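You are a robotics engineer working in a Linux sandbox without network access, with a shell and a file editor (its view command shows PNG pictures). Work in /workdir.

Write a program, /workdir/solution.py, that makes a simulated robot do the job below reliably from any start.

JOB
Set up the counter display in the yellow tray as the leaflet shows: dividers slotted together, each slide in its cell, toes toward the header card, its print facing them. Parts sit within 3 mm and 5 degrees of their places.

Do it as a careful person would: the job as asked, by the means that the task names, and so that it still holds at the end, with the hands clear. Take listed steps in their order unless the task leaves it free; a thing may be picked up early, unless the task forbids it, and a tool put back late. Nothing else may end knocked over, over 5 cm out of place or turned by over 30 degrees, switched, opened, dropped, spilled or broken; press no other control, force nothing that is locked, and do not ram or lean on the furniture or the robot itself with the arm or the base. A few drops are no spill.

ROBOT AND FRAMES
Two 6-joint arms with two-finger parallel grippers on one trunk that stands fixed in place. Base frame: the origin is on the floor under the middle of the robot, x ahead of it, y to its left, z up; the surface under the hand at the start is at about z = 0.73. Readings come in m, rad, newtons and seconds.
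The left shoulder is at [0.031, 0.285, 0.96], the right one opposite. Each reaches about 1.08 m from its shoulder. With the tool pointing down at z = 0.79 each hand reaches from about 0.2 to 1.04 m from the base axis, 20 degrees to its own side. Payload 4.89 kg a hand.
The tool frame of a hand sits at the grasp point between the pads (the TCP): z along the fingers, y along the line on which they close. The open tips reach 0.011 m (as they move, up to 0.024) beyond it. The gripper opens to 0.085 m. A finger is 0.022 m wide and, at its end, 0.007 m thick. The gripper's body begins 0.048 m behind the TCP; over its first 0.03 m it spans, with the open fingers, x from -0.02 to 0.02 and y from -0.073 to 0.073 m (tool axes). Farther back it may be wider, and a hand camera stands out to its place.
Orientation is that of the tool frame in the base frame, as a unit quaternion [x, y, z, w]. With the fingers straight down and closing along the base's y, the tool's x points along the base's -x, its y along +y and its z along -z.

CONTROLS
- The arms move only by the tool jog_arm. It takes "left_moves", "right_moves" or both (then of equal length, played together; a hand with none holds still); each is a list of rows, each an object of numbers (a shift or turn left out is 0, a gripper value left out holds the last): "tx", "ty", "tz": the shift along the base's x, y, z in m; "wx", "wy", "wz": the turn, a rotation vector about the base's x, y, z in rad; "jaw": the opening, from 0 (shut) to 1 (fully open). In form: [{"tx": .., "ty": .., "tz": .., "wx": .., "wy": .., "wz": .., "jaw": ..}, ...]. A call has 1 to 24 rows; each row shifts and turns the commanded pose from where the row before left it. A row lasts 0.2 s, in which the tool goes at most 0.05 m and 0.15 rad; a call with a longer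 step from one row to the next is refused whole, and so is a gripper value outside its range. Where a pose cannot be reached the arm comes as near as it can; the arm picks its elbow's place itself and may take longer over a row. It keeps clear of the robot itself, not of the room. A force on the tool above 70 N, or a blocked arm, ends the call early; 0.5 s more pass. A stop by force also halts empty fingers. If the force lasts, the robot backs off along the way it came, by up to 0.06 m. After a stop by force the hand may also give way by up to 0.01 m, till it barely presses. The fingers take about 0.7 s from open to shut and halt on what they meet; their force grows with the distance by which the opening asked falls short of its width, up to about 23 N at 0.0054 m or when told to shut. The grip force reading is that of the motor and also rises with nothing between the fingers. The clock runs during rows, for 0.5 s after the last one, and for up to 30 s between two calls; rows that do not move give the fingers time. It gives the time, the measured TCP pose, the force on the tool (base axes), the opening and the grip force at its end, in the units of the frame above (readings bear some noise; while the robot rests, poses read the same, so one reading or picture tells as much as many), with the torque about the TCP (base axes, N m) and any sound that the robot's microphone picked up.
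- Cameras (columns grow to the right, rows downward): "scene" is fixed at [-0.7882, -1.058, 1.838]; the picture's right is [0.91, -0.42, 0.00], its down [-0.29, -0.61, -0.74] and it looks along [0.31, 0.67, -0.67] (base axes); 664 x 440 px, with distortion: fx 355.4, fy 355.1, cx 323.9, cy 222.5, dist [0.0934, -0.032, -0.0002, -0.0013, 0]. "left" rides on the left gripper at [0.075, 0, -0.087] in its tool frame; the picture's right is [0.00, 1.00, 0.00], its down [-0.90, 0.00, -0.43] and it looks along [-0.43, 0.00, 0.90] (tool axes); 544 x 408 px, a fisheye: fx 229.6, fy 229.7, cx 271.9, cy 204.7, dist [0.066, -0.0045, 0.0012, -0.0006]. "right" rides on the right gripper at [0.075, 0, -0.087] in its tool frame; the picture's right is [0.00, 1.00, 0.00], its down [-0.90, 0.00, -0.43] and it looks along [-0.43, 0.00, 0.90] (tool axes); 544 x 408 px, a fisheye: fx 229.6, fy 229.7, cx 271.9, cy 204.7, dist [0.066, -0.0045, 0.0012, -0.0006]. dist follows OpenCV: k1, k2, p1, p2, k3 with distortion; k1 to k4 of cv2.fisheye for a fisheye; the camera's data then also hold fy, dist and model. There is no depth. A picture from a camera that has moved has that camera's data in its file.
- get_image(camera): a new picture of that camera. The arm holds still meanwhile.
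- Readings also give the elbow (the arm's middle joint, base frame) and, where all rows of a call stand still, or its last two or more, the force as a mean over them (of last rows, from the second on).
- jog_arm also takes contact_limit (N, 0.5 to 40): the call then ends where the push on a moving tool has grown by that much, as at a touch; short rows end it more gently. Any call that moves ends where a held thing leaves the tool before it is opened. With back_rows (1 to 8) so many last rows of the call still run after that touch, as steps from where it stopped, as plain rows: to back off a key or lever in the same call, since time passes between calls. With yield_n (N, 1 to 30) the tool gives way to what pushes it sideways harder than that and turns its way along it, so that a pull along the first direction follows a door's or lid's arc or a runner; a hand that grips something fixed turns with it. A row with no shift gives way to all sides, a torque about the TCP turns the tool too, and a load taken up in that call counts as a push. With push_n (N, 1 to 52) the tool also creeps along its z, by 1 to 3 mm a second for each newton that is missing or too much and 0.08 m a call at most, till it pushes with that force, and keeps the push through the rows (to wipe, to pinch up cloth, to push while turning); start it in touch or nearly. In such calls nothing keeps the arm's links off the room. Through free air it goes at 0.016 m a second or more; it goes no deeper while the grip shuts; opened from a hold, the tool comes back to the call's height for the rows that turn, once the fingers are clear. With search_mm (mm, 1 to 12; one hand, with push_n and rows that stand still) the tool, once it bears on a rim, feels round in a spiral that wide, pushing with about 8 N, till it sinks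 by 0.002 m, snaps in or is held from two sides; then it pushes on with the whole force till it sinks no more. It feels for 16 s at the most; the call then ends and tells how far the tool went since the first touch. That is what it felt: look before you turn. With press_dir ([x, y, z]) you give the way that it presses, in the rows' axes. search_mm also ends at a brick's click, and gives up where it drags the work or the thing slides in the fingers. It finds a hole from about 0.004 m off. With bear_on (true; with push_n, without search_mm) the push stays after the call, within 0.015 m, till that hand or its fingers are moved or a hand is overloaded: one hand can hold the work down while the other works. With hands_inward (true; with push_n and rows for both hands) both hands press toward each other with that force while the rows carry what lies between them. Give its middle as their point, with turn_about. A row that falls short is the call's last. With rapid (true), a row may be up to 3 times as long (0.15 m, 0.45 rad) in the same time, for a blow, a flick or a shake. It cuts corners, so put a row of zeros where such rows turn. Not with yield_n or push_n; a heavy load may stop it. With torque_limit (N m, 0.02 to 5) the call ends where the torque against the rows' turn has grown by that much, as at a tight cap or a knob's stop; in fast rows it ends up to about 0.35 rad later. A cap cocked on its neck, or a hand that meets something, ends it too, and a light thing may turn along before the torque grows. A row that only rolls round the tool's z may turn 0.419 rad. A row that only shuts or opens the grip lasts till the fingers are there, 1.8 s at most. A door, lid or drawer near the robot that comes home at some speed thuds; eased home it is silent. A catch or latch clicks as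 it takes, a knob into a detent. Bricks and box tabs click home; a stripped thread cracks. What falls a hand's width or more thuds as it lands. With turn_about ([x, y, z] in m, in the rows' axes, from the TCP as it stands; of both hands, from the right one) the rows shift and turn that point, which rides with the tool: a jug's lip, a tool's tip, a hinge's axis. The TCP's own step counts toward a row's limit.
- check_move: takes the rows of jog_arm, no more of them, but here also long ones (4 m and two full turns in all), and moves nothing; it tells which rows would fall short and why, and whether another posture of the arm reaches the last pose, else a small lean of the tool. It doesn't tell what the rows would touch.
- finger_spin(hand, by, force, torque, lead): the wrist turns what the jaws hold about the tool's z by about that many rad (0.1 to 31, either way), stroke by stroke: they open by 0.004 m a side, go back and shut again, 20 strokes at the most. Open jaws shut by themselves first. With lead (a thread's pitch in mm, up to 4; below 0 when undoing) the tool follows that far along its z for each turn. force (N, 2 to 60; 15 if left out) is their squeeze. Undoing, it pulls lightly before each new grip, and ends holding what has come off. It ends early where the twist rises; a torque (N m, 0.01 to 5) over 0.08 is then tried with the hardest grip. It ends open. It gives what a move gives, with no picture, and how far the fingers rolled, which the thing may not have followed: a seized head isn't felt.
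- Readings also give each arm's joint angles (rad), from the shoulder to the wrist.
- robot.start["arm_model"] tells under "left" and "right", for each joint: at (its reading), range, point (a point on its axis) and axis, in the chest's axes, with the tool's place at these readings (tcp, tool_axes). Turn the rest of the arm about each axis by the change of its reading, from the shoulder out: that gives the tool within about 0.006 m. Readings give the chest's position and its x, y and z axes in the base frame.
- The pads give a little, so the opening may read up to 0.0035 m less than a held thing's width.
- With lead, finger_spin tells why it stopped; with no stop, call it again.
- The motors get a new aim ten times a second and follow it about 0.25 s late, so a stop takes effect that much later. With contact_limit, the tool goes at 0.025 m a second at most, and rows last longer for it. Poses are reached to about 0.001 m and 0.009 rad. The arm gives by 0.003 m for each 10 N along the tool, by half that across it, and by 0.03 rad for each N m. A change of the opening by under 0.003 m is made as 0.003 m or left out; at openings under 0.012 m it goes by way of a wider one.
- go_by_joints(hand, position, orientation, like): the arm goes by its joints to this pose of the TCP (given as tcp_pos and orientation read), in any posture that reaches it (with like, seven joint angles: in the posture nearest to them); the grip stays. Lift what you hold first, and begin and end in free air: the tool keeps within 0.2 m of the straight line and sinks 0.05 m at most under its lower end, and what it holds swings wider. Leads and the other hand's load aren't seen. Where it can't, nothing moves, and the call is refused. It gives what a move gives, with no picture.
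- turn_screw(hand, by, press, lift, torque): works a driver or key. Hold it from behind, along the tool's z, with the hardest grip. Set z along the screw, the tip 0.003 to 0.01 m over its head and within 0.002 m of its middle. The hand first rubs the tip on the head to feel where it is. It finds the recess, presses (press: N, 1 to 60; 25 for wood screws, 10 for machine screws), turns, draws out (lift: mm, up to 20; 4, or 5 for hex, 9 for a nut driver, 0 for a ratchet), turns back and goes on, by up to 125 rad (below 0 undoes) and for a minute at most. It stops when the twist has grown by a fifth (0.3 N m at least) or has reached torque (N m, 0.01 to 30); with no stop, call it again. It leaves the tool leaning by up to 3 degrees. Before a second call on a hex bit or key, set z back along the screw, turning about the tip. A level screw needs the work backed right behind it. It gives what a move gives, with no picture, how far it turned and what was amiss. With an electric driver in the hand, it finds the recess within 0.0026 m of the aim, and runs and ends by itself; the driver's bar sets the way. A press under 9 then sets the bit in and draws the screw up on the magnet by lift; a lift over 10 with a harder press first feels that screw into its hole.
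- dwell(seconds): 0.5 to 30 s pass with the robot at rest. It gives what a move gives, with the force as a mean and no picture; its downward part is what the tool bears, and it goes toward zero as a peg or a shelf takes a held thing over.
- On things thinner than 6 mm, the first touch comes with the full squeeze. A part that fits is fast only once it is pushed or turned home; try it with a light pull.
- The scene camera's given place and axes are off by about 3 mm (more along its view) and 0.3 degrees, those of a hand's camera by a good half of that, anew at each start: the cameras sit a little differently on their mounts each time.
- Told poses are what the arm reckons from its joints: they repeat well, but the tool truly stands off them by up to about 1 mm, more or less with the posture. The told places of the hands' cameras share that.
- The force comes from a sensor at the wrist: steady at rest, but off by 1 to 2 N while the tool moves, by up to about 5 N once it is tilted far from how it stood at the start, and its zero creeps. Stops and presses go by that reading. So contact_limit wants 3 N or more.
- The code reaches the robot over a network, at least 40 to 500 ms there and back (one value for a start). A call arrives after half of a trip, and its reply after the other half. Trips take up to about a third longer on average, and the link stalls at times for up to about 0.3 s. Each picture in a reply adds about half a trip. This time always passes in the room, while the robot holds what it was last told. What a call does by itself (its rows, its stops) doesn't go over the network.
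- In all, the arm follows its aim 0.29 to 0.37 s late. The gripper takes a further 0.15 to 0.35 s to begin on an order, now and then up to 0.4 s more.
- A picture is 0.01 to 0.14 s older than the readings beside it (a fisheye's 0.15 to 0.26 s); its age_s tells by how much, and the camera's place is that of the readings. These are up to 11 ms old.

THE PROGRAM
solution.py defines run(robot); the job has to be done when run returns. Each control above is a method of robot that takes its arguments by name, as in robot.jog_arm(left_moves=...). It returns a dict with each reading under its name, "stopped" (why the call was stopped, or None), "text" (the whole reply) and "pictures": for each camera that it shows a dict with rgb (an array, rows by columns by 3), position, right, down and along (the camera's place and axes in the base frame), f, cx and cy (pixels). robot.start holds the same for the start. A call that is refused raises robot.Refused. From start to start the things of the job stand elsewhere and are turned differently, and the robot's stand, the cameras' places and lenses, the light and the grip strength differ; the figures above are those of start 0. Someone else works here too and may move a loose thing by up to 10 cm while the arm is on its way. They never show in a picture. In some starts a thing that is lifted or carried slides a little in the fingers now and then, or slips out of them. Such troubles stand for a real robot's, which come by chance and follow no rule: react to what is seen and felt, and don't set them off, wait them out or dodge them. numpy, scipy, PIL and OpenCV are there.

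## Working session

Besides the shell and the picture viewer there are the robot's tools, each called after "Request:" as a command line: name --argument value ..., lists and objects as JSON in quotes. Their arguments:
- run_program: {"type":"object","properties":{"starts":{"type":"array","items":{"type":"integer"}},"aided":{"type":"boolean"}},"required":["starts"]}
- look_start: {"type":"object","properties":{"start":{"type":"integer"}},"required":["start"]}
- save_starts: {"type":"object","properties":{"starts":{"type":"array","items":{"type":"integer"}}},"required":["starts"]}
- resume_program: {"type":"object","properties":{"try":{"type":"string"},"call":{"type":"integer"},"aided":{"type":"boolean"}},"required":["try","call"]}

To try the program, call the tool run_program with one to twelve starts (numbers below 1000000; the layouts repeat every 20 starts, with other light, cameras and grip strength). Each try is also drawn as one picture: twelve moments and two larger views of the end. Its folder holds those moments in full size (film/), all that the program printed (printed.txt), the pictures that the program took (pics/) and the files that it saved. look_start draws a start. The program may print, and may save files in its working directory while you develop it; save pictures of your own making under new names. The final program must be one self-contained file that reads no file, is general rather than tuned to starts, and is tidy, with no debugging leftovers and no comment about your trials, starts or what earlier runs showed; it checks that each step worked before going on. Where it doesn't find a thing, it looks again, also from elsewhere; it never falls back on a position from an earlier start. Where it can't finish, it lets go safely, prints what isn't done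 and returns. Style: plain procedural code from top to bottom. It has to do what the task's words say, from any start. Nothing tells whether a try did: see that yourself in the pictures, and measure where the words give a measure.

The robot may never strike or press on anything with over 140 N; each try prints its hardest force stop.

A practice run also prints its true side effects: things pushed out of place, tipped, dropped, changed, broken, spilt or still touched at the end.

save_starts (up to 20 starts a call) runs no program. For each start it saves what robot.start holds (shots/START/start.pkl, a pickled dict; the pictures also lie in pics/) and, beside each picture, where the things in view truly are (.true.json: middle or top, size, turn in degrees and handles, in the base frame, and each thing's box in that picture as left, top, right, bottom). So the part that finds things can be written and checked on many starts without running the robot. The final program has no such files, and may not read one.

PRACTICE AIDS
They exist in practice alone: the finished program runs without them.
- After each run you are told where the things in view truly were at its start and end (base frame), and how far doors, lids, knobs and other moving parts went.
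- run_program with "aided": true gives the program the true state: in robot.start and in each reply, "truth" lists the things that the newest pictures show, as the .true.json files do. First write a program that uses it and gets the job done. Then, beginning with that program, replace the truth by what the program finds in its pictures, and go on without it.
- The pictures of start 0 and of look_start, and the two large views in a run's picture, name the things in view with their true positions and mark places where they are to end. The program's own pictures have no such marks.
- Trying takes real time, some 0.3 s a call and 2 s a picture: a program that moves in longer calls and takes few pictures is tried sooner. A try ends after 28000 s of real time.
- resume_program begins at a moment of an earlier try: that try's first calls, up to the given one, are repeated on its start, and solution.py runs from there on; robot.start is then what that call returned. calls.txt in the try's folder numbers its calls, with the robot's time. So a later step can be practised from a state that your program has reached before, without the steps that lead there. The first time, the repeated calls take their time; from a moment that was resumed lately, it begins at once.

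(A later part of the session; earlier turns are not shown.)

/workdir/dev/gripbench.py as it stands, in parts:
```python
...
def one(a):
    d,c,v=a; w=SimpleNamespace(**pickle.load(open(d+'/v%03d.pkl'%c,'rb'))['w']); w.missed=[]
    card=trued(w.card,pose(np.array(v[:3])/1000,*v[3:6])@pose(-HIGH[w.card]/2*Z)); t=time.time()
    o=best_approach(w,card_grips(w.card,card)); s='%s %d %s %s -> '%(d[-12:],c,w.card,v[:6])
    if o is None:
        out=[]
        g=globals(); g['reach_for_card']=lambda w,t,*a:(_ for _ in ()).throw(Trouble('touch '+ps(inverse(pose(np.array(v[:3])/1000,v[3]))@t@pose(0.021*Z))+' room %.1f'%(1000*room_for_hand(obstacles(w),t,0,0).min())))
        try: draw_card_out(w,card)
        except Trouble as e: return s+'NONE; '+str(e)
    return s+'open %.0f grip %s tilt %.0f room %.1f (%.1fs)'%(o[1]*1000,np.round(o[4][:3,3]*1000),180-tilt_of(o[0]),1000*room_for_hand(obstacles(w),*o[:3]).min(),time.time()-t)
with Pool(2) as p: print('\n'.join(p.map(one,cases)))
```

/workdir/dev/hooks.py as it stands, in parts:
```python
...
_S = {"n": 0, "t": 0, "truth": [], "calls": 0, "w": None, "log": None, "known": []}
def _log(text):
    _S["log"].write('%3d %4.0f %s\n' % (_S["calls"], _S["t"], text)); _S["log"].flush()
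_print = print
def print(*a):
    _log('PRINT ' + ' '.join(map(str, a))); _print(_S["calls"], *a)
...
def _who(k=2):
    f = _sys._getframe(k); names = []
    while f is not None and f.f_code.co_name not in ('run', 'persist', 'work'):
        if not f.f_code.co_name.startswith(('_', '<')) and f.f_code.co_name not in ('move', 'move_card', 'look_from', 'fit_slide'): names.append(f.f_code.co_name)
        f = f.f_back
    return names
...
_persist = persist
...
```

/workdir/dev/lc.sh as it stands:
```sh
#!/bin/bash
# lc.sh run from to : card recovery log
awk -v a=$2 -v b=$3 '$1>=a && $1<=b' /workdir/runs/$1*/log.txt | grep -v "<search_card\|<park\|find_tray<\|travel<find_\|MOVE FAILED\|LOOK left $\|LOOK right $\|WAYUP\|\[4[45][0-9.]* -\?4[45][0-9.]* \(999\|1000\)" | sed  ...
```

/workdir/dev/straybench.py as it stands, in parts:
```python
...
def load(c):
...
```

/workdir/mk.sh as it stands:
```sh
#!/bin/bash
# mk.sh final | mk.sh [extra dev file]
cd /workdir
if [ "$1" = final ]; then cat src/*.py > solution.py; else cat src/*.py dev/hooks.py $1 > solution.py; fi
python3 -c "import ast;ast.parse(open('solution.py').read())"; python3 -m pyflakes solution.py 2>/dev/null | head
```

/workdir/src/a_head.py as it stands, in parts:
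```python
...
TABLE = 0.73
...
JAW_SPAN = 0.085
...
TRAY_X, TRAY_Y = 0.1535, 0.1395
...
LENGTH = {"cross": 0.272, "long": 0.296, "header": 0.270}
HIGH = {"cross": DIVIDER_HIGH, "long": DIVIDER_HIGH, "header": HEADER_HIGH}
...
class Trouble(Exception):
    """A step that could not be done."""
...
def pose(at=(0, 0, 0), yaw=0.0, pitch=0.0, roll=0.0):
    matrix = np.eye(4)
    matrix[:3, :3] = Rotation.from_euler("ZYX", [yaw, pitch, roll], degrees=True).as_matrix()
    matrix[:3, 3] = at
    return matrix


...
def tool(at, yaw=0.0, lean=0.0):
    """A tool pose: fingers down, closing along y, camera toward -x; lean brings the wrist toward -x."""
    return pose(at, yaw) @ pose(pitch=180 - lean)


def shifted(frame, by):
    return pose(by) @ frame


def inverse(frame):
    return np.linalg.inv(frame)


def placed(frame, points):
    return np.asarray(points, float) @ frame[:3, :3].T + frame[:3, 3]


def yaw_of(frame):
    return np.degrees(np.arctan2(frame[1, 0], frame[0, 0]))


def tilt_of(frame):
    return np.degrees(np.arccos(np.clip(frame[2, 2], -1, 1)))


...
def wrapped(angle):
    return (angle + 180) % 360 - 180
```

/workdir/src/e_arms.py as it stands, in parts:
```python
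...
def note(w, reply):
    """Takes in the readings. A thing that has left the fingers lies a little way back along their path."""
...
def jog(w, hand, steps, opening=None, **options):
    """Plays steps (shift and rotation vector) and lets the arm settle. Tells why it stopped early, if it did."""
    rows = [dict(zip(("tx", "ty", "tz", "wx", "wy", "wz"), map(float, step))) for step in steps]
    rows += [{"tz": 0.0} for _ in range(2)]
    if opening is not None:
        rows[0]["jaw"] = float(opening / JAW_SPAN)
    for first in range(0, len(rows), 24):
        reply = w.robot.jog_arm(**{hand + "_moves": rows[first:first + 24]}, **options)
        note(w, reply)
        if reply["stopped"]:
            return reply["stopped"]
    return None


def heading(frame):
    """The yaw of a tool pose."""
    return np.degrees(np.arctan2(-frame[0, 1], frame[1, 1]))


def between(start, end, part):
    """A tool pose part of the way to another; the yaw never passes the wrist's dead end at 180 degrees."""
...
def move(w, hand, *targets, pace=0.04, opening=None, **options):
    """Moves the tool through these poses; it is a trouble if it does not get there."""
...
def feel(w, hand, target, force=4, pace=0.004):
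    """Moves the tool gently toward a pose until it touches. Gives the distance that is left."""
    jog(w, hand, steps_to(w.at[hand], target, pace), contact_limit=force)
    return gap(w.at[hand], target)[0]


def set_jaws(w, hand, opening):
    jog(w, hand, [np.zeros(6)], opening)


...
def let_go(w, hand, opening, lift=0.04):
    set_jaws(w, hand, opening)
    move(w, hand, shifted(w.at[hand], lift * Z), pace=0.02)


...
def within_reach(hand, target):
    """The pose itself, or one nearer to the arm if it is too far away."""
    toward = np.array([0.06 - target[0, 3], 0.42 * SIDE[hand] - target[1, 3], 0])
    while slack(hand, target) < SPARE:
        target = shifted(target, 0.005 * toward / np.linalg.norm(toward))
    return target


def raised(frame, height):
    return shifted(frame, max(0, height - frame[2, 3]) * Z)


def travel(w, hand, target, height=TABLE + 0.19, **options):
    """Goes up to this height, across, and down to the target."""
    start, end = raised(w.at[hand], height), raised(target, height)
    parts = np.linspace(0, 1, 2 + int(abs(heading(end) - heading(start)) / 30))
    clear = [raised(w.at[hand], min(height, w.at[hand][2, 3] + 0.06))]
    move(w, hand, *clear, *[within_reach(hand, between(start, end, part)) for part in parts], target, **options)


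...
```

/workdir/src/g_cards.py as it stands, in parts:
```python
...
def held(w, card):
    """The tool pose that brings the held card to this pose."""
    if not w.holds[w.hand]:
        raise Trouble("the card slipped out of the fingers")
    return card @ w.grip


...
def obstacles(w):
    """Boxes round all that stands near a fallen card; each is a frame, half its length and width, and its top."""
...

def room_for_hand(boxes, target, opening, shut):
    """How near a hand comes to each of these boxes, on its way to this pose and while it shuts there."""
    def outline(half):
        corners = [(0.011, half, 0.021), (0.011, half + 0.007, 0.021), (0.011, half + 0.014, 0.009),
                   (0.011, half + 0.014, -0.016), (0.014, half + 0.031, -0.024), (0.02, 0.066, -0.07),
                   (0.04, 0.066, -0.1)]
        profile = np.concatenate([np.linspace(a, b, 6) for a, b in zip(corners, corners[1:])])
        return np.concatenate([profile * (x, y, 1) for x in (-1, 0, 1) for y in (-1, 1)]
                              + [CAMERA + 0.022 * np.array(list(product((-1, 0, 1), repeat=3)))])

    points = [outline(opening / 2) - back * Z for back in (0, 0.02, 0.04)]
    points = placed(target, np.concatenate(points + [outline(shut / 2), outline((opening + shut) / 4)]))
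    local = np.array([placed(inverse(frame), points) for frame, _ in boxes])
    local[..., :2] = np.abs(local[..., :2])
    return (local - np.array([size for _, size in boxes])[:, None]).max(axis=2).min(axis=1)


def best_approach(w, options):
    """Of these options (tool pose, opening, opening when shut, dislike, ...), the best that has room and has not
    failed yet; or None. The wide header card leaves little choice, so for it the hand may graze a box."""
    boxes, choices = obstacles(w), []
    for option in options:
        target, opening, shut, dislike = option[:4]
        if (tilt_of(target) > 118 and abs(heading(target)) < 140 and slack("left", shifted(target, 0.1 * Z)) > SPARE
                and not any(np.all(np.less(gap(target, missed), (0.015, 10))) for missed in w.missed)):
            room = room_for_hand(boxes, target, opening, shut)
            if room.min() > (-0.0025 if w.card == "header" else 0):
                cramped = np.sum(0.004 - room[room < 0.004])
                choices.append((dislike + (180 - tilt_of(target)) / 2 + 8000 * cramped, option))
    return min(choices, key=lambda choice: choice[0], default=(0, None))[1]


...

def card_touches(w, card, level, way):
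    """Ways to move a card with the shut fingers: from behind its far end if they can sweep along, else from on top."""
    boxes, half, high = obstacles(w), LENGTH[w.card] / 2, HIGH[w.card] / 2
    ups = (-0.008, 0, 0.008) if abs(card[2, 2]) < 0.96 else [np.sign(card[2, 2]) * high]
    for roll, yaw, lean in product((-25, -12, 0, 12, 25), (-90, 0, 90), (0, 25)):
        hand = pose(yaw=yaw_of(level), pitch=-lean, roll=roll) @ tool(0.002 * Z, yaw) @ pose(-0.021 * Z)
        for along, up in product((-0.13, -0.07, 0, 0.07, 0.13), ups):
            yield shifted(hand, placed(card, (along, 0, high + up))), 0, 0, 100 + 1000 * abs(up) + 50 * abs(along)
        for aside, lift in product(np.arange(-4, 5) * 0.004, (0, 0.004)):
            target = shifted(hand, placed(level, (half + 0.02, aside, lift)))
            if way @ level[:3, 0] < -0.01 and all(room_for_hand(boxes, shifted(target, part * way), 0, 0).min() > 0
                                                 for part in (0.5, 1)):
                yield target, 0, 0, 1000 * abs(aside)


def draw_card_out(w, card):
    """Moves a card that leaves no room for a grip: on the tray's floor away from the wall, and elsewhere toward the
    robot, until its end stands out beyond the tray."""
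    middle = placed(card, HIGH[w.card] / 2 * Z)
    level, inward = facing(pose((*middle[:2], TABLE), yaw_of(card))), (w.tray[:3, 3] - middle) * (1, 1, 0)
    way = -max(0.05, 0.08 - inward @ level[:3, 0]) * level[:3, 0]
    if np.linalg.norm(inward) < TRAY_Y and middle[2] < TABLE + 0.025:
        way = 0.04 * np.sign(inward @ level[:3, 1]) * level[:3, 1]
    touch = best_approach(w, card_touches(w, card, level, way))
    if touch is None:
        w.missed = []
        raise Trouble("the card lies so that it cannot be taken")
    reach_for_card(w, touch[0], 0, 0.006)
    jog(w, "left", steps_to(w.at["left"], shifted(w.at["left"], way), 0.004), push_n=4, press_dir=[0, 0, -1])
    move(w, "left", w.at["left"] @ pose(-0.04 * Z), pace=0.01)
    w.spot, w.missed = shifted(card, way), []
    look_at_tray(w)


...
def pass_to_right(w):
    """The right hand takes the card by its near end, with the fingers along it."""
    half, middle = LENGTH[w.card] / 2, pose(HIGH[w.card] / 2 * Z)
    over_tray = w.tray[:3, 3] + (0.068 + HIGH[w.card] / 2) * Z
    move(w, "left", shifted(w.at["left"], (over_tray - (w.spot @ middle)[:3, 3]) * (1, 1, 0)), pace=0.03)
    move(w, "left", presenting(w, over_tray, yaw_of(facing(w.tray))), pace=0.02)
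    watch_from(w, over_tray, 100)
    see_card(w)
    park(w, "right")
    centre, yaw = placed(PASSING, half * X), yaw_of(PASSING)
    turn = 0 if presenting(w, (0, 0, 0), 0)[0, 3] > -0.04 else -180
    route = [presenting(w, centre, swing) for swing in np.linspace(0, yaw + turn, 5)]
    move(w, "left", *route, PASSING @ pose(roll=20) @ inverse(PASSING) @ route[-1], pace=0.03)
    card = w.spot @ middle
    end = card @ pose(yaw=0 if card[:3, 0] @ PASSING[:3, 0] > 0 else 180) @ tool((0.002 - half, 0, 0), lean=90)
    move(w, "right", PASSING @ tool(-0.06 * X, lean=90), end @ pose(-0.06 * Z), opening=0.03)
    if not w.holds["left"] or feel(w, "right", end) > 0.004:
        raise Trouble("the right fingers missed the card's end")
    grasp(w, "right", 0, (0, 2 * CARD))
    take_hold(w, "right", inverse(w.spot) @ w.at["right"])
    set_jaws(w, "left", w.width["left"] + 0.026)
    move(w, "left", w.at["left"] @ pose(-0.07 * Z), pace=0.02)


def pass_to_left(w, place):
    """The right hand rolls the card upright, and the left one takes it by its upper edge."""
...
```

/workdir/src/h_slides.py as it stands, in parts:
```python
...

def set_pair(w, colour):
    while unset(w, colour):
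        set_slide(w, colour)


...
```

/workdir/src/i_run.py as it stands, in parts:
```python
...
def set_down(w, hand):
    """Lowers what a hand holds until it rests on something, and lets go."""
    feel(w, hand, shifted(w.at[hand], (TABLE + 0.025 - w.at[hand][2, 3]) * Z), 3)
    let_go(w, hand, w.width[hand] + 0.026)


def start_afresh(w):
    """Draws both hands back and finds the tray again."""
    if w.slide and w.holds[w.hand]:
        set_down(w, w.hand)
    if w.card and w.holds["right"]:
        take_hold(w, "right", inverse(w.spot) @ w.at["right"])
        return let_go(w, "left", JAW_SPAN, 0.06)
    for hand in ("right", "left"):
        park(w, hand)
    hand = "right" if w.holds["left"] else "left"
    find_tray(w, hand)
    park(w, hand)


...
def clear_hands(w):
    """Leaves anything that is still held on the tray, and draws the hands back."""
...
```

Request:
resume_program --try "033_start414" --call 174

```text
start 414: the program ran to its end; ended at 436 s after 2 calls; force stops 0; side effects: show rib0 on the floor; picture: runs/034_start414/film.png
truly, at the start (base frame, m): display tray middle [0.687, 0.132, 0.756], turned -88.0 degrees; three-slot divider middle [0.683, 0.425, 0.755], turned 3.0 degrees; one-slot divider middle [0.681, 0.463, 0.755], turned 3.0 degrees; one-slot divider middle [0.685, 0.387, 0.755], turned 3.0 degrees; one-slot divider middle [0.687, 0.349, 0.755], turned 3.0 degrees; header card middle [0.679, 0.498, 0.805], turned 3.0 degrees; blue slide middle [0.776, -0.145, 0.752], turned -93.0 degrees; blue slide middle [0.615, -0.236, 0.752], turned 93.0 degrees; pink slide middle [0.775, -0.323, 0.752], turned -73.0 degrees; pink slide middle [0.6, -0.058, 0.752], turned -88.0 degrees; orange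 slide middle [0.599, -0.334, 0.752], turned -96.0 degrees; orange slide middle [0.765, -0.064, 0.752], turned -88.0 degrees; green slide middle [0.588, -0.134, 0.752], turned -93.0 degrees; green slide middle [0.772, -0.223, 0.752], turned -86.0 degrees; card stand middle [0.683, 0.425, 0.741], turned -87.0 degrees; leaflet middle [1.014, -0.084, 0.863], turned -106.0 degrees
truly, at the end (base frame, m): display tray middle [0.611, 0.091, 0.756], turned -78.0 degrees; three-slot divider middle [0.609, 0.091, 0.751], turned -78.0 degrees; one-slot divider middle [0.394, 0.422, 0.001], turned 138.0 degrees; one-slot divider middle [0.609, 0.09, 0.751], turned 12.0 degrees; one-slot divider middle [0.623, 0.025, 0.751], turned 12.0 degrees; header card middle [0.679, 0.498, 0.805], turned 3.0 degrees; blue slide middle [0.776, -0.145, 0.752], turned -93.0 degrees; blue slide middle [0.615, -0.236, 0.752], turned 93.0 degrees; pink slide middle [0.775, -0.323, 0.752], turned -73.0 degrees; pink slide middle [0.607, -0.077, 0.752], turned -83.0 degrees; orange slide middle [0.599, -0.334, 0.752], turned -96.0 degrees; orange slide middle [0.765, -0.064, 0.752], turned -88.0 degrees; green slide middle [0.588, -0.134, 0.752], turned -93.0 degrees; green slide middle [0.772, -0.223, 0.752], turned -86.0 degrees
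0 [760.5 166.5 1100.6] h-135.0 160.23292376500189 -0.0008262441514621521 [0.223, 1.052, 0.0, 0.019, 0.775, 1.749, -2.103]
0 [760.5 166.5 1100.6] h-135.0 -0.001
0 [760.5 166.5 1130.0] h-135.0 -0.016
0 [732.3 176.7 1130.0] h-135.0 0.01
0 [729.1 168.0 1130.0] h-109.3 0.013
0 [725.9 158.8 1130.0] h-83.6 0.03
0 [708.6 155.0 1130.0] h-57.8 0.068
0 [691.2 151.2 1130.0] h-32.1 0.103
0 [673.9 147.4 1130.0] h-6.4 0.129
0 [656.6 143.5 1130.0] h19.4 0.142
0 [639.3 139.7 1130.0] h45.1 0.145
0 [639.3 139.7 1082.1] h45.1 0.173
1 32 left hand would fall short: row 1 (row 1: joint 3 at its end (1 is at the shoulder); short by 0.025 m and 0.0 rad; another posture of the arm reaches the last pose)
2 time: 436.1
left_tcp_pos: [0.7592, 0.1665, 1.1052]
left_orientation: [0.911, 0.375, -0.065, -0.157]
left_contact_force: [-0.1, -0.9, 0.6]
left_torque: [0.12, -0.02, -0.03]
left_grip_width: 0.0608
left_finger_force: 0.1
left_joint angles: [0.225, 1.042, 0.0, 0.031, 0.78, 1.752, -2.108]
left_elbow: [0.4159, 0.331, 1.1752]
left hand out of reach, approached as far as the arm can: row 1 (row 1: joint 3 at its end (1 is at the shoulder); short by 0.025 m and 0.0 rad)
right_tcp_pos: [0.551, 0.0512, 1.0094]
right_orientation: [-0.268, 0.652, 0.27, 0.656]
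right_contact_force: [-3.8, -1.1, -7.3]
right_torque: [0.74, -0.79, -0.28]
right_grip_width: 0.0
right_finger_force: 33.9
right_joint angles: [0.445, 0.733, 0.0, 2.059, 4.372, 1.236, 0.002]
right_elbow: [0.314, -0.291, 1.2758]
left joints allow a turn about the tool's z of: [0.873, -5.061]
chest position: [-0.0, 0.0001, 0.9601]
chest axes: [[1.0, 0.0, 0.0], [0.0, 1.0, 0.0], [0.0, 0.0, 1.0]] None
2 END real 1 s, sim 436 s, calls 2, looks 0
```

```bash
cd /workdir && python3 - <<'E'
def sub(f,a,b):
    s=open(f).read(); assert s.count(a)==1,(f,a,s.count(a)); open(f,'w').write(s.replace(a,b))
g='src/g_cards.py'
sub(g,'''def room_for_hand(boxes, target, opening, shut):
    """How near a hand comes to each of these boxes, on its way to this pose and while it shuts there."""''',
'''def room_for_hand(boxes, target, opening, shut, way):
    """How near a hand comes to each of these boxes as it goes to this pose, shuts there, and moves on by this way."""''')
sub(g,'''    local = np.array([placed(inverse(frame), points) for frame, _ in boxes])
''','''    points = np.concatenate([points + part * way for part in np.linspace(0, 1, 1 + int(np.linalg.norm(way) / 0.008))])
    local = np.array([placed(inverse(frame), points) for frame, _ in boxes])
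''')
sub(g,'def best_approach(w, options):','def best_approach(w, options, way=0):')
sub(g,'room = room_for_hand(boxes, target, opening, shut)\n','room = room_for_hand(boxes, target, opening, shut, way)\n')
s=open(g).read()
a=s.index('def card_touches'); b=s.index('def draw_card_out')
s=s[:a]+'''def card_touches(kind, card, level, lengthwise):
    """Ways to move a card with the shut fingers: from on top of it or, lengthwise, from behind its far end."""
    high = HIGH[kind] / 2
    ups = (-0.008, 0, 0.008) if abs(card[2, 2]) < 0.96 else [np.sign(card[2, 2]) * high]
    spots = [(placed(card, (along, 0, high + up)), 100 + 1000 * abs(up) + 50 * abs(along))
             for along, up in product((-0.13, -0.07, 0, 0.07, 0.13), ups)]
    if lengthwise:
        spots += [(placed(level, (LENGTH[kind] / 2 + 0.02, aside, lift)), 1000 * abs(aside))
                  for aside, lift in product(np.arange(-4, 5) * 0.004, (0, 0.004))]
    for (spot, dislike), roll, yaw, lean in product(spots, (-25, -12, 0, 12, 25), (-90, 0, 90), (0, 25)):
        target = pose(spot + 0.002 * Z, yaw_of(level), -lean, roll) @ tool((0, 0, 0), yaw) @ pose(-0.021 * Z)
        yield target, 0, 0, dislike


'''+s[b:]
open(g,'w').write(s)
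sub(g,'''    way = -max(0.05, 0.08 - inward @ level[:3, 0]) * level[:3, 0]
    if np.linalg.norm(inward) < TRAY_Y and middle[2] < TABLE + 0.025:
        way = 0.04 * np.sign(inward @ level[:3, 1]) * level[:3, 1]
    touch = best_approach(w, card_touches(w, card, level, way))
''','''    lengthwise = np.linalg.norm(inward) > TRAY_Y or middle[2] > TABLE + 0.025
    along, across, _ = inward @ level[:3, :3]
    way = level[:3, :3] @ (-max(0.05, 0.08 - along) * X if lengthwise else 0.04 * np.sign(across) * Y)
    touch = best_approach(w, card_touches(w.card, card, level, lengthwise), way)
''')
sub(g,'''    move(w, "left", w.at["left"] @ pose(-0.07 * Z), pace=0.02)


def pass_to_left''','''    move(w, "left", within_reach("left", w.at["left"] @ pose(-0.07 * Z)), pace=0.02)


def pass_to_left''')
e='src/e_arms.py'
sub(e,'''        if reply["stopped"]:
            return reply["stopped"]
    return None''','''        if reply["stopped"] or "out of reach" in reply["text"]:
            return reply["stopped"] or "out of reach"
    return None''')
sub(e,'''    clear = [raised(w.at[hand], min(height, w.at[hand][2, 3] + 0.06))]
    move(w, hand, *clear, *[within_reach(hand, between(start, end, part)) for part in parts], target, **options)''',
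'''    route = [raised(w.at[hand], min(height, w.at[hand][2, 3] + 0.06))] + [between(start, end, part) for part in parts]
    move(w, hand, *[within_reach(hand, post) for post in route], target, **options)''')
sub('src/i_run.py','''    feel(w, hand, shifted(w.at[hand], (TABLE + 0.025 - w.at[hand][2, 3]) * Z), 3)
''','''    lowest = TABLE + (0.025 if tilt_of(w.at[hand]) > 115 else 0.19)
    feel(w, hand, shifted(w.at[hand], (lowest - w.at[hand][2, 3]) * Z), 3)
''')
sub('src/i_run.py','''    """Lowers what a hand holds until it rests on something, and lets go."""''','''    """Lowers what a hand holds until it rests on something, or the forearm nears the table, and lets go."""''')
sub('src/i_run.py','''        return let_go(w, "left", JAW_SPAN, 0.06)
''','''        set_jaws(w, "left", JAW_SPAN)
        return move(w, "left", within_reach("left", raised(w.at["left"], TABLE + 0.4)), pace=0.02)
''')
s=open('dev/gripbench.py').read()
s=s.replace("room_for_hand(obstacles(w),t,0,0)","room_for_hand(obstacles(w),t,0,0,0)").replace("*o[:3]).min()","*o[:3],0).min()")
open('dev/gripbench.py','w').write(s)
E
time python3 dev/gripbench.py '032_start41[24]' | cut -c1-200 | head -8; python3 dev/gripbench.py '033*'; grep -c "out of reach" runs/032*/log.txt
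```

```text
032_start412 134 long [732.8, 242.7, 732.5, -2.5, -0.0, 96.6] -> NONE; touch [168.0 4.0 3.5] y90.00 p0.00 r-180.00 room 6.0
032_start412 152 long [695.1, 244.9, 733.2, -2.3, -0.1, 97.2] -> NONE; touch [168.0 -0.0 2.8] y90.00 p0.00 r-180.00 room 6.0
032_start412 170 long [651.1, 247.7, 732.3, -2.3, -0.1, 96.6] -> open 45 grip [-133.   21.   17.] tilt 0 room 1.5 (0.2s)
032_start412 191 long [612.6, 249.7, 732.4, -2.6, -0.2, 97.7] -> open 45 grip [-100.   21.   17.] tilt 0 room 1.5 (0.2s)
032_start412 209 long [569.3, 252.2, 732.3, -3.4, 0.1, 90.8] -> open 45 grip [-33.  21.  17.] tilt 0 room 1.5 (0.3s)
032_start414 132 long [675.9, 281.8, 750.0, 2.5, 0.5, 23.1] -> NONE; touch [168.0 8.0 -14.0] y90.00 p0.00 r-180.00 room 6.0
032_start414 151 long [676.3, 279.9, 751.2, 2.8, 1.2, 18.7] -> NONE; touch [168.0 6.6 -15.2] y-90.00 p0.00 r180.00 room 4.0
032_start414 170 long [679.8, 278.7, 747.9, 2.5, 0.1, 12.4] -> NONE; touch [168.0 8.3 -11.9] y90.00 p0.00 r-180.00 room 3.8
033_start414 25 long [677.3, 281.6, 751.9, 2.3, 1.9, 24.6] -> NONE; touch [168.0 8.0 -15.9] y90.00 p0.00 r-180.00 room 5.7
033_start414 47 long [599.9, 278.6, 733.6, 5.2, 0.1, 95.9] -> open 45 grip [-133.   21.   17.] tilt 0 room 1.5 (0.3s)
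runs/032_start400/log.txt:0
runs/032_start401/log.txt:0
runs/032_start402/log.txt:0
runs/032_start403/log.txt:0
runs/032_start404/log.txt:0
runs/032_start406/log.txt:0
runs/032_start407/log.txt:0
runs/032_start412/log.txt:0
runs/032_start413/log.txt:0
runs/032_start414/log.txt:0
runs/032_start415/log.txt:0
runs/032_start419/log.txt:0
real	0m37.833s
user	1m4.179s
sys	0m7.398s
```

```bash
cd /workdir && python3 - <<'E'
def sub(f,a,b):
    s=open(f).read(); assert s.count(a)==1,(f,a,s.count(a)); open(f,'w').write(s.replace(a,b))
sub('src/e_arms.py','''            return reply["stopped"] or "out of reach"
    return None''','''            break
    return reply["stopped"]''')
E
cat > /tmp/x.py <<'E'
_RESUME=(6,'/workdir/runs/032_start414/w107.pkl')
_persist3=persist
def persist(w,step,*a):
    if _S['step']>=6: _S['step']+=1; return
    return _persist3(w,step,*a)
E
./mk.sh /tmp/x.py
```

```text
(no output)
```

Request:
resume_program --try "032_start414" --call 107 --aided true

```text
start 414: the program ran to its end; ended at 313 s after 28 calls; force stops 0; side effects: none; picture: runs/035_start414/film.png
truly, at the start (base frame, m): display tray middle [0.687, 0.132, 0.756], turned -88.0 degrees; three-slot divider middle [0.683, 0.425, 0.755], turned 3.0 degrees; one-slot divider middle [0.681, 0.463, 0.755], turned 3.0 degrees; one-slot divider middle [0.685, 0.387, 0.755], turned 3.0 degrees; one-slot divider middle [0.687, 0.349, 0.755], turned 3.0 degrees; header card middle [0.679, 0.498, 0.805], turned 3.0 degrees; blue slide middle [0.776, -0.145, 0.752], turned -93.0 degrees; blue slide middle [0.615, -0.236, 0.752], turned 93.0 degrees; pink slide middle [0.775, -0.323, 0.752], turned -73.0 degrees; pink slide middle [0.6, -0.058, 0.752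], turned -88.0 degrees; orange slide middle [0.599, -0.334, 0.752], turned -96.0 degrees; orange slide middle [0.765, -0.064, 0.752], turned -88.0 degrees; green slide middle [0.588, -0.134, 0.752], turned -93.0 degrees; green slide middle [0.772, -0.223, 0.752], turned -86.0 degrees; card stand middle [0.683, 0.425, 0.741], turned -87.0 degrees; leaflet middle [1.014, -0.084, 0.863], turned -106.0 degrees
truly, at the end (base frame, m): display tray middle [0.677, 0.132, 0.756], turned -88.0 degrees; three-slot divider middle [0.675, 0.132, 0.751], turned -88.0 degrees; one-slot divider middle [0.672, 0.199, 0.751], turned 2.0 degrees; one-slot divider middle [0.674, 0.132, 0.751], turned 2.0 degrees; one-slot divider middle [0.676, 0.065, 0.751], turned 2.0 degrees; header card middle [0.679, 0.498, 0.805], turned 3.0 degrees; blue slide middle [0.776, -0.145, 0.752], turned -93.0 degrees; blue slide middle [0.615, -0.236, 0.752], turned 93.0 degrees; pink slide middle [0.775, -0.323, 0.752], turned -73.0 degrees; pink slide middle [0.6, -0.058, 0.752], turned -88.0 degrees; orange slide middle [0.599, -0.334, 0.752], turned -96.0 degrees; orange slide middle [0.765, -0.064, 0.752], turned -88.0 degrees; green slide middle [0.588, -0.134, 0.752], turned -93.0 degrees; green slide middle [0.772, -0.223, 0.752], turned -86.0 degrees; card stand middle [0.683, 0.427, 0.741], turned -87.0 degrees; yellow sole layer middle [0.605, 0.694, 0.745], turned -90.0 degrees
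28 END real 79 s, sim 313 s, calls 28, looks 6
```

```bash
cd /workdir && cat > dev/after.sh <<'E'
#!/bin/bash
# after.sh RUNDIR CALL "step, args" : go on after a slip at CALL
cd /workdir
V=$(ls runs/$1/v*.pkl | awk -v c=$2 '{n=$0; sub(/.*v/,"",n); sub(/.pkl/,"",n); if (n+0>c) {print $0; exit}}')
cat > /tmp/x.py <<EOF
def _resume(robot):
    w=SimpleNamespace(robot=robot, **_pk.load(open('/workdir/$V','rb'))['w']); note(w,robot.start)
    start_afresh(w)
    try:
        $3
    except Trouble as e: print('STOPPED', e)
    clear_hands(w)
EOF
./mk.sh /tmp/x.py; echo $V
E
chmod +x dev/after.sh; dev/after.sh 032_start414 118 'persist(w, set_card, "long", pose((CROSS_X, CELL_Y, FLOOR)))'
```

```text
runs/032_start414/v121.pkl
```

Request:
resume_program --try "032_start414" --call 118 --aided true

```text
start 414: the program ran to its end; ended at 332 s after 22 calls; force stops 0; side effects: none; picture: runs/036_start414/film.png
truly, at the start (base frame, m): display tray middle [0.687, 0.132, 0.756], turned -88.0 degrees; three-slot divider middle [0.683, 0.425, 0.755], turned 3.0 degrees; one-slot divider middle [0.681, 0.463, 0.755], turned 3.0 degrees; one-slot divider middle [0.685, 0.387, 0.755], turned 3.0 degrees; one-slot divider middle [0.687, 0.349, 0.755], turned 3.0 degrees; header card middle [0.679, 0.498, 0.805], turned 3.0 degrees; blue slide middle [0.776, -0.145, 0.752], turned -93.0 degrees; blue slide middle [0.615, -0.236, 0.752], turned 93.0 degrees; pink slide middle [0.775, -0.323, 0.752], turned -73.0 degrees; pink slide middle [0.6, -0.058, 0.752], turned -88.0 degrees; orange slide middle [0.599, -0.334, 0.752], turned -96.0 degrees; orange slide middle [0.765, -0.064, 0.752], turned -88.0 degrees; green slide middle [0.588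, -0.134, 0.752], turned -93.0 degrees; green slide middle [0.772, -0.223, 0.752], turned -86.0 degrees; card stand middle [0.683, 0.425, 0.741], turned -87.0 degrees; leaflet middle [1.014, -0.084, 0.863], turned -106.0 degrees
truly, at the end (base frame, m): display tray middle [0.677, 0.132, 0.756], turned -88.0 degrees; three-slot divider middle [0.675, 0.132, 0.751], turned -88.0 degrees; one-slot divider middle [0.672, 0.199, 0.751], turned 2.0 degrees; one-slot divider middle [0.674, 0.132, 0.751], turned 2.0 degrees; one-slot divider middle [0.676, 0.065, 0.751], turned 2.0 degrees; header card middle [0.679, 0.498, 0.805], turned 3.0 degrees; blue slide middle [0.776, -0.145, 0.752], turned -93.0 degrees; blue slide middle [0.615, -0.236, 0.752], turned 93.0 degrees; pink slide middle [0.775, -0.323, 0.752], turned -73.0 degrees; pink slide middle [0.6, -0.058, 0.752], turned -88.0 degrees; orange slide middle [0.599, -0.334, 0.752], turned -96.0 degrees; orange slide middle [0.765, -0.064, 0.752], turned -88.0 degrees; green slide middle [0.588, -0.134, 0.752], turned -93.0 degrees; green slide middle [0.772, -0.223, 0.752], turned -86.0 degrees; card stand middle [0.683, 0.427, 0.741], turned -87.0 degrees; yellow sole layer middle [0.605, 0.694, 0.745], turned -90.0 degrees
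22 END real 67 s, sim 332 s, calls 22, looks 4
```

```bash
cd /workdir && dev/lc.sh 036 0 200 200 | head -60
```

```text
  4  292 === 0 set_card ('long', array([[ 1.   ,  0.   ,  0.   , -0.002],
  5  295 insert_card: l [574.6 130.4 1080.2] h-0.0 F[-0.4, 0.1, 0.1] w2.7 g36.3 
  6  299 insert_card: l [533.5 193.0 834.7] h1.9 F[0.7, 0.1, 0.8] w2.7 g36.9 
  7  299 insert_card: LOOK left one-slo[0.671, 0.197, 0.81] y2 t0
  7  299 see_tray: tray [678.1 132.6 730.0] y1.7 sh0.92
  8  304 travel: r [707.2 35.3 927.7] h101.8 F[-1.9, -0.3, -3.2] w85.3 g0.1 
  9  304 see_card: tray [677.8 130.8 730.0] y1.8 sh0.52
  9  304 insert_card: GRIP [-139.2 0.1 41.2] y-180.0 p28.0 r-180.0 intray [-3.5 64.6 63.7] y0.2 p-0.1 r-0.1
 10  306 insert_card: l [535.2 195.7 826.5] h1.9 F[1.0, -0.2, 0.9] w2.7 g36.3 
 11  308 line_up: l [536.4 195.0 817.1] h1.4 F[1.1, -0.3, 1.2] w2.7 g36.5 
 12  309 line_up: l [536.7 195.9 817.5] h1.7 F[0.8, 0.1, 1.1] w2.7 g36.5 
 13  310 line_up: l [536.3 196.0 817.3] h1.8 F[1.3, 0.2, 1.4] w2.7 g37.2 
 14  312 line_up: l [536.6 194.8 817.1] h1.8 F[0.9, 0.3, 1.4] w2.7 g36.3 
 15  315 feel: l [536.5 194.9 796.8] h1.8 F[0.9, 0.2, 1.5] w2.7 g36.1 
 16  318 lower_long: l [534.4 195.7 796.8] h1.8 F[1.3, -0.5, 1.4] w2.7 g36.6 
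 17  320 feel: l [534.1 195.5 786.6] h1.8 F[1.0, 0.4, 1.2] w2.7 g36.4 
 18  322 set_jaws: l [534.1 195.5 786.6] h1.8 F[1.0, 0.3, 1.0] w14.0 g0.0 
 19  324 let_go: l [533.7 195.7 836.1] h1.8 F[0.9, 0.2, 1.0] w14.0 g0.1 
 20  324 insert_card: LOOK right one-slo[0.672, 0.199, 0.751] y2 t0
 20  324 insert_card: tray [676.6 131.5 730.0] y1.8 sh1.00
 20  324 insert_card: SEATED True
 22  332 PRINT END real 67 s, sim 332 s, calls 22, looks 4
```

```bash
cd /workdir && for d in runs/0[12][0-9]_* runs/03[0-2]_*; do [ -f $d/log.txt ] && awk -v d=${d##*/} '/=== .* set_card \(.header/{h=1;next} /===/{h=0} h&&(/DROP/||/left the tool/&&/jog/){print d,"LOST",$1,$3,$4,$5,$6,$7,$8; f=1} h&&f&&/LOOK/&&/header /{match($0,/header \[[^]]*\] y[-0-9]* t[0-9]*/); if(RSTART){print "    ",substr($0,RSTART,RLENGTH); f=0}} h&&/Stopped/{print "    ",substr($0,1,120)}' $d/log.txt; done | cut -c1-150
```

```text
     349  884 PRINT Stopped: the card stand was not found. Not done: the header card, putting the tray back, the last check.
027_start309 LOST 267 DROP in lift_card row 3 of
     header [0.779, 0.384, 0.813] y-12 t6
027_start310 LOST 295 DROP in insert_card row 9 of
     header [0.679, 0.153, 0.771] y-16 t91
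027_start318 LOST 288 DROP in lift_card row 3 of
     header [0.722, 0.439, 0.813] y9 t4
```

```bash
cd /workdir && ls runs | awk -F_ '{print $1}' | uniq -c | awk '{printf "%s:%s ",$2,$1}'; echo; for d in runs/0[12][0-9]_* runs/03[0-2]_*; do [ -f $d/log.txt ] && grep -h "left the tool" $d/log.txt | grep -v "PRINT\|MOVE F" | sed "s|^|${d##*/} |" | sed 's/F\[.*STOP stopped in//; s/(.*//' ; done | cut -c1-120 | awk '{print $1,$2,$4,$5,$(NF-1),$NF}' | sed 's/jog<//' | column -c 200 | head -50
```

```text
002:1 003:1 004:1 005:1 006:1 007:1 008:1 009:1 010:1 011:3 012:4 013:6 014:1 015:1 016:1 017:1 018:1 019:1 020:6 021:1 022:6 023:12 024:1 025:1 026:1 027:8 028:11 029:1 030:1 031:1 032:12 033:1 034:1 035:1 036:1 bash: column: command not found
```

```bash
cd /workdir && for d in runs/0[12][0-9]_* runs/03[0-2]_*; do [ -f $d/log.txt ] && awk -v d=${d##*/} '/===/{s=$5" "$6} /left the tool/&&!/PRINT|MOVE F/{match($0,/row [0-9]*/); print d,s,$3,substr($0,RSTART,RLENGTH)}' $d/log.txt; done | sed "s/jog<//; s/[(',)]//g; s/set_card //; s/set_pair //" | awk '{printf "%s | ", $0} NR%3==0{print ""}'
```

```text
011_start13 set_slide pink travel<set_slide: row 21 | 012_start13 set_slide pink travel<set_slide: row 24 | 012_start13 set_slide green travel<set_slide: row 24 | 
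012_start2 set_slide orange feel<lay_slide: row 4 | 012_start2 set_slide orange travel<put_slide_down: row 14 | 012_start2 set_slide orange travel<set_slide: row 18 | 
013_start101 set_slide orange travel<carry_slide: row 8 | 013_start104 set_slide pink travel<carry_slide: row 2 | 013_start104 set_slide green set_jaws<take_slide: row 3 | 
013_start105 set_divider long take_card<set_divider: row 7 | 017_start108 cross pass_to_right: row 8 | 020_start205 set_slide orange travel<carry_slide: row 4 | 
020_start208 set_slide blue travel<carry_slide: row 11 | 020_start208 set_slide pink travel<carry_slide: row 3 | 020_start213 set_slide orange travel<carry_slide: row 4 | 
021_start205  : row 4 | 021_start205 set_slide orange : row 4 | 021_start205 set_slide orange : row 4 | 
021_start205 set_slide orange : row 4 | 021_start205 set_slide orange : row 4 | 021_start205 set_slide orange : row 4 | 
021_start205 set_slide orange : row 4 | 021_start205 set_slide orange : row 4 | 022_start101  : row 5 | 
022_start104  : row 3 | 022_start104  : row 5 | 022_start104  : row 1 | 
022_start104  : row 4 | 022_start205  : row 3 | 022_start205  : row 4 | 
022_start205  : row 4 | 022_start213  : row 4 | 023_start301 orange travel<carry_slide: row 14 | 
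023_start301 green travel<carry_slide: row 5 | 023_start301 green travel<carry_slide: row 9 | 023_start312 long insert_card<set_card: row 9 | 
023_start312 pink travel<carry_slide: row 10 | 023_start312 green travel<carry_slide: row 12 | 027_start312 cross take_fallen_card: row 8 | 
028_start413 orange travel<carry_slide: row 3 | 028_start413 orange travel<carry_slide: row 5 | 028_start413 orange travel<carry_slide: row 3 | 
028_start413 orange travel<carry_slide: row 12 | 028_start413 orange travel<carry_slide: row 3 | 028_start413 orange travel<carry_slide: row 3 | 
028_start414 pink travel<carry_slide: row 4 | 028_start418 green travel<carry_slide: row 4 | 028_start419 long lift_card<take_fallen_card: row 9 | 
028_start419 orange travel<carry_slide: row 10 | 028_start419 orange travel<carry_slide: row 5 | 028_start419 orange grasp<take_slide: row 3 | 
028_start419 orange travel<carry_slide: row 3 | 029_start413  : row 6 | 030_start413  : row 3 | 
030_start413  : row 5 | 030_start413  : row 4 | 031_start413  : row 4 | 
031_start413  : row 4 | 032_start400 green travel<carry_slide: row 5 | 032_start401 long lift_card<take_from_stand: row 9 | 
032_start401 header insert_card<set_card: row 9 | 032_start407 cross insert_card<set_card: row 5 | 032_start412 long insert_card<set_card: row 8 | 
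032_start412 blue travel<carry_slide: row 5 | 032_start412 orange travel<carry_slide: row 5 | 032_start414 long insert_card<set_card: row 10 | 
032_start415 green travel<carry_slide: row 7 | 032_start419 header insert_card<set_card: row 8 | 
```

```bash
cd /workdir && cat > dev/drops2.py <<'E'

# repeated deliberate card drops on the way from the stand to the tray, to exercise the recovery
_D = {"rng": None, "left": 0, "from": None, "tries": 0}
TRIES = 60
def print(*a):
    text = ' '.join(map(str, a)); _log('PRINT ' + text)
    if not text.startswith('Trying'): _print(_S["calls"], text[:150])
    else:
        _D["tries"] += 1
        if _D["tries"] > 10: raise SystemExit
_insert = insert_card
def insert_card(w, place):
    if not _D["left"]:
        _log('RECOVERED tries %d' % _D["tries"]); _D["tries"] = 0
        return _insert(w, place)
    if _D["from"] is None:
        _D["from"] = w.spot
    else:
        _log('RECOVERED tries %d' % _D["tries"])
        start = min((_D["from"], _D["from"] @ pose(yaw=180)), key=lambda way: abs(wrapped(heading(way @ w.grip) + 20)))
        move(w, "left", shifted(w.at["left"], (start - w.spot)[:3, 3] * (1, 1, 0)), within_reach("left", held(w, start)), pace=0.03)
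    _D["left"] -= 1; _D["tries"] = 0
    way = (w.tray - w.spot)[:3, 3] * (1, 1, 0); rng = _D["rng"]
    far = rng.uniform(0.0, np.linalg.norm(way)) if rng.random() < 0.5 else max(0, np.linalg.norm(way) - rng.uniform(0.12, 0.22))
    unit = way / np.linalg.norm(way)
    lead = max(0, far - 0.075); n = int(lead / 0.03)
    steps = [unit * (lead - 0.03 * n)] + [unit * 0.03] * n + [unit * (far - lead + 0.045) / 4] * 4 + [unit * 0] * 3
    rows = [dict(zip(("tx", "ty", "tz"), map(float, s))) for s in steps]
    rows[n + 1]["jaw"] = (w.width["left"] + 0.012) / JAW_SPAN
    note(w, w.robot.jog_arm(left_moves=rows)); _log('DROP %s at %.0f from the tray' % (w.card, 1000 * (np.linalg.norm(way) - far)))
    note(w, w.robot.jog_arm(left_moves=[{"tz": 0.0}] * 2))
    raise Trouble("dropped on purpose")
_persist2 = persist
def persist(w, step, *a):
    nested = any(n == "check_slides_meanwhile" for n in _who(1))
    if nested: return _persist(w, step, *a)
    _D["tries"] = 0
    if step.__name__ in globals().get("_SKIP", ()): _S["step"] += 1; return
    if step.__name__ == "set_card":
        _D["rng"] = np.random.default_rng(int(abs(w.robot.start["left_tcp_pos"][0]) * 1e4) + _S["step"] + 1000 * globals().get("_SEED", 0))
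        _D.update({"left": globals().get("_N", {"cross": 1, "long": 1, "header": 3})[a[0]], "from": None})
    return _persist2(w, step, *a)
_run2 = run
def run(robot):
    try: _run2(robot)
    except SystemExit: _print("GAVE UP")
E
sed -i 's/while f is not None and f.f_code.co_name not in (.run., .persist., .work.):/while f is not None and f.f_code.co_name not in ("run", "work"):/; s/if not f.f_code.co_name.startswith((._., .<.)) and f.f_code.co_name not in (.move.,/if not f.f_code.co_name.startswith(("_", "<")) and f.f_code.co_name not in ("persist", "move",/' dev/hooks.py; sed -n '/^def _who/,/return names/p' dev/hooks.py
cat > dev/dropsum.py <<'E'
import sys,glob,re
for d in sorted(glob.glob('/workdir/runs/%s*'%sys.argv[1])):
    print(d[-12:]); cur=None
    def out():
        if cur: print('  %s %s | %s | %s | %s'%(cur['c'],cur['what'],cur.get('seen',''),' '.join(cur['ev']),cur.get('end','NOT RECOVERED')))
    for l in open(d+'/log.txt'):
        c,t=l.split()[:2]; t=float(t)
        if ' DROP ' in l or ('left the tool' in l and 'PRINT' in l and cur is None and kind):
            out(); cur={'c':c,'t':t,'what':(l.split('DROP ')[1].replace(' from the tray','').strip() if ' DROP ' in l else kind+' natural'),'ev':[]}
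        if '===' in l:
            m=re.search(r"set_card \('(\w+)",l); kind=m.group(1) if m else None
            if cur: cur['end']='step done %ds'%(t-cur['t']); out(); cur=None
        if not cur: continue
        m=re.search(r'CARD \[(\S+) (\S+) (\S+)\] y(\S+) p(\S+) r(\S+) sh(\S+)',l)
        if m and float(m.group(7))>max(0.6,cur.get('sh',0)) and cur.get('cc',c)==c: cur['sh']=float(m.group(7)); cur['cc']=c; cur['seen']='z%.0f p%.0f r%.0f sh%.2f'%(float(m.group(3))-730,float(m.group(5)),float(m.group(6)),cur['sh'])
        if 'PRINT' in l and 'on purpose' not in l and 'END' not in l and not ('left the tool' in l and c==cur['c']): cur['ev'].append('%s:%s;'%(c,'SLIP' if 'left the tool' in l else l.split(': ',1)[1].strip().replace('the ','')[:34]))
        if 'jog<draw_card_out' in l and 'sweep' not in ' '.join(cur['ev'][-1:]): cur['ev'].append('%s:sweep'%c)
        if 'grasp<pass_to_right' in l: cur['ev'].append('pass')
        if 'grasp<take_slide' in l: cur['ev'].append('slide')
        if 'RECOVERED' in l: cur['end']='ok %ds'%(t-cur['t']); out(); cur=None
    out()
    for l in open(d+'/log.txt'):
        if 'Stopped' in l: print('  ',l[:140])
E
./mk.sh dev/drops2.py
```

```text
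def _who(k=2):
    f = _sys._getframe(k); names = []
    while f is not None and f.f_code.co_name not in ("run", "work"):
        if not f.f_code.co_name.startswith(("_", "<")) and f.f_code.co_name not in ("persist", "move", 'move_card', 'look_from', 'fit_slide'): names.append(f.f_code.co_name)
        f = f.f_back
    return names
```

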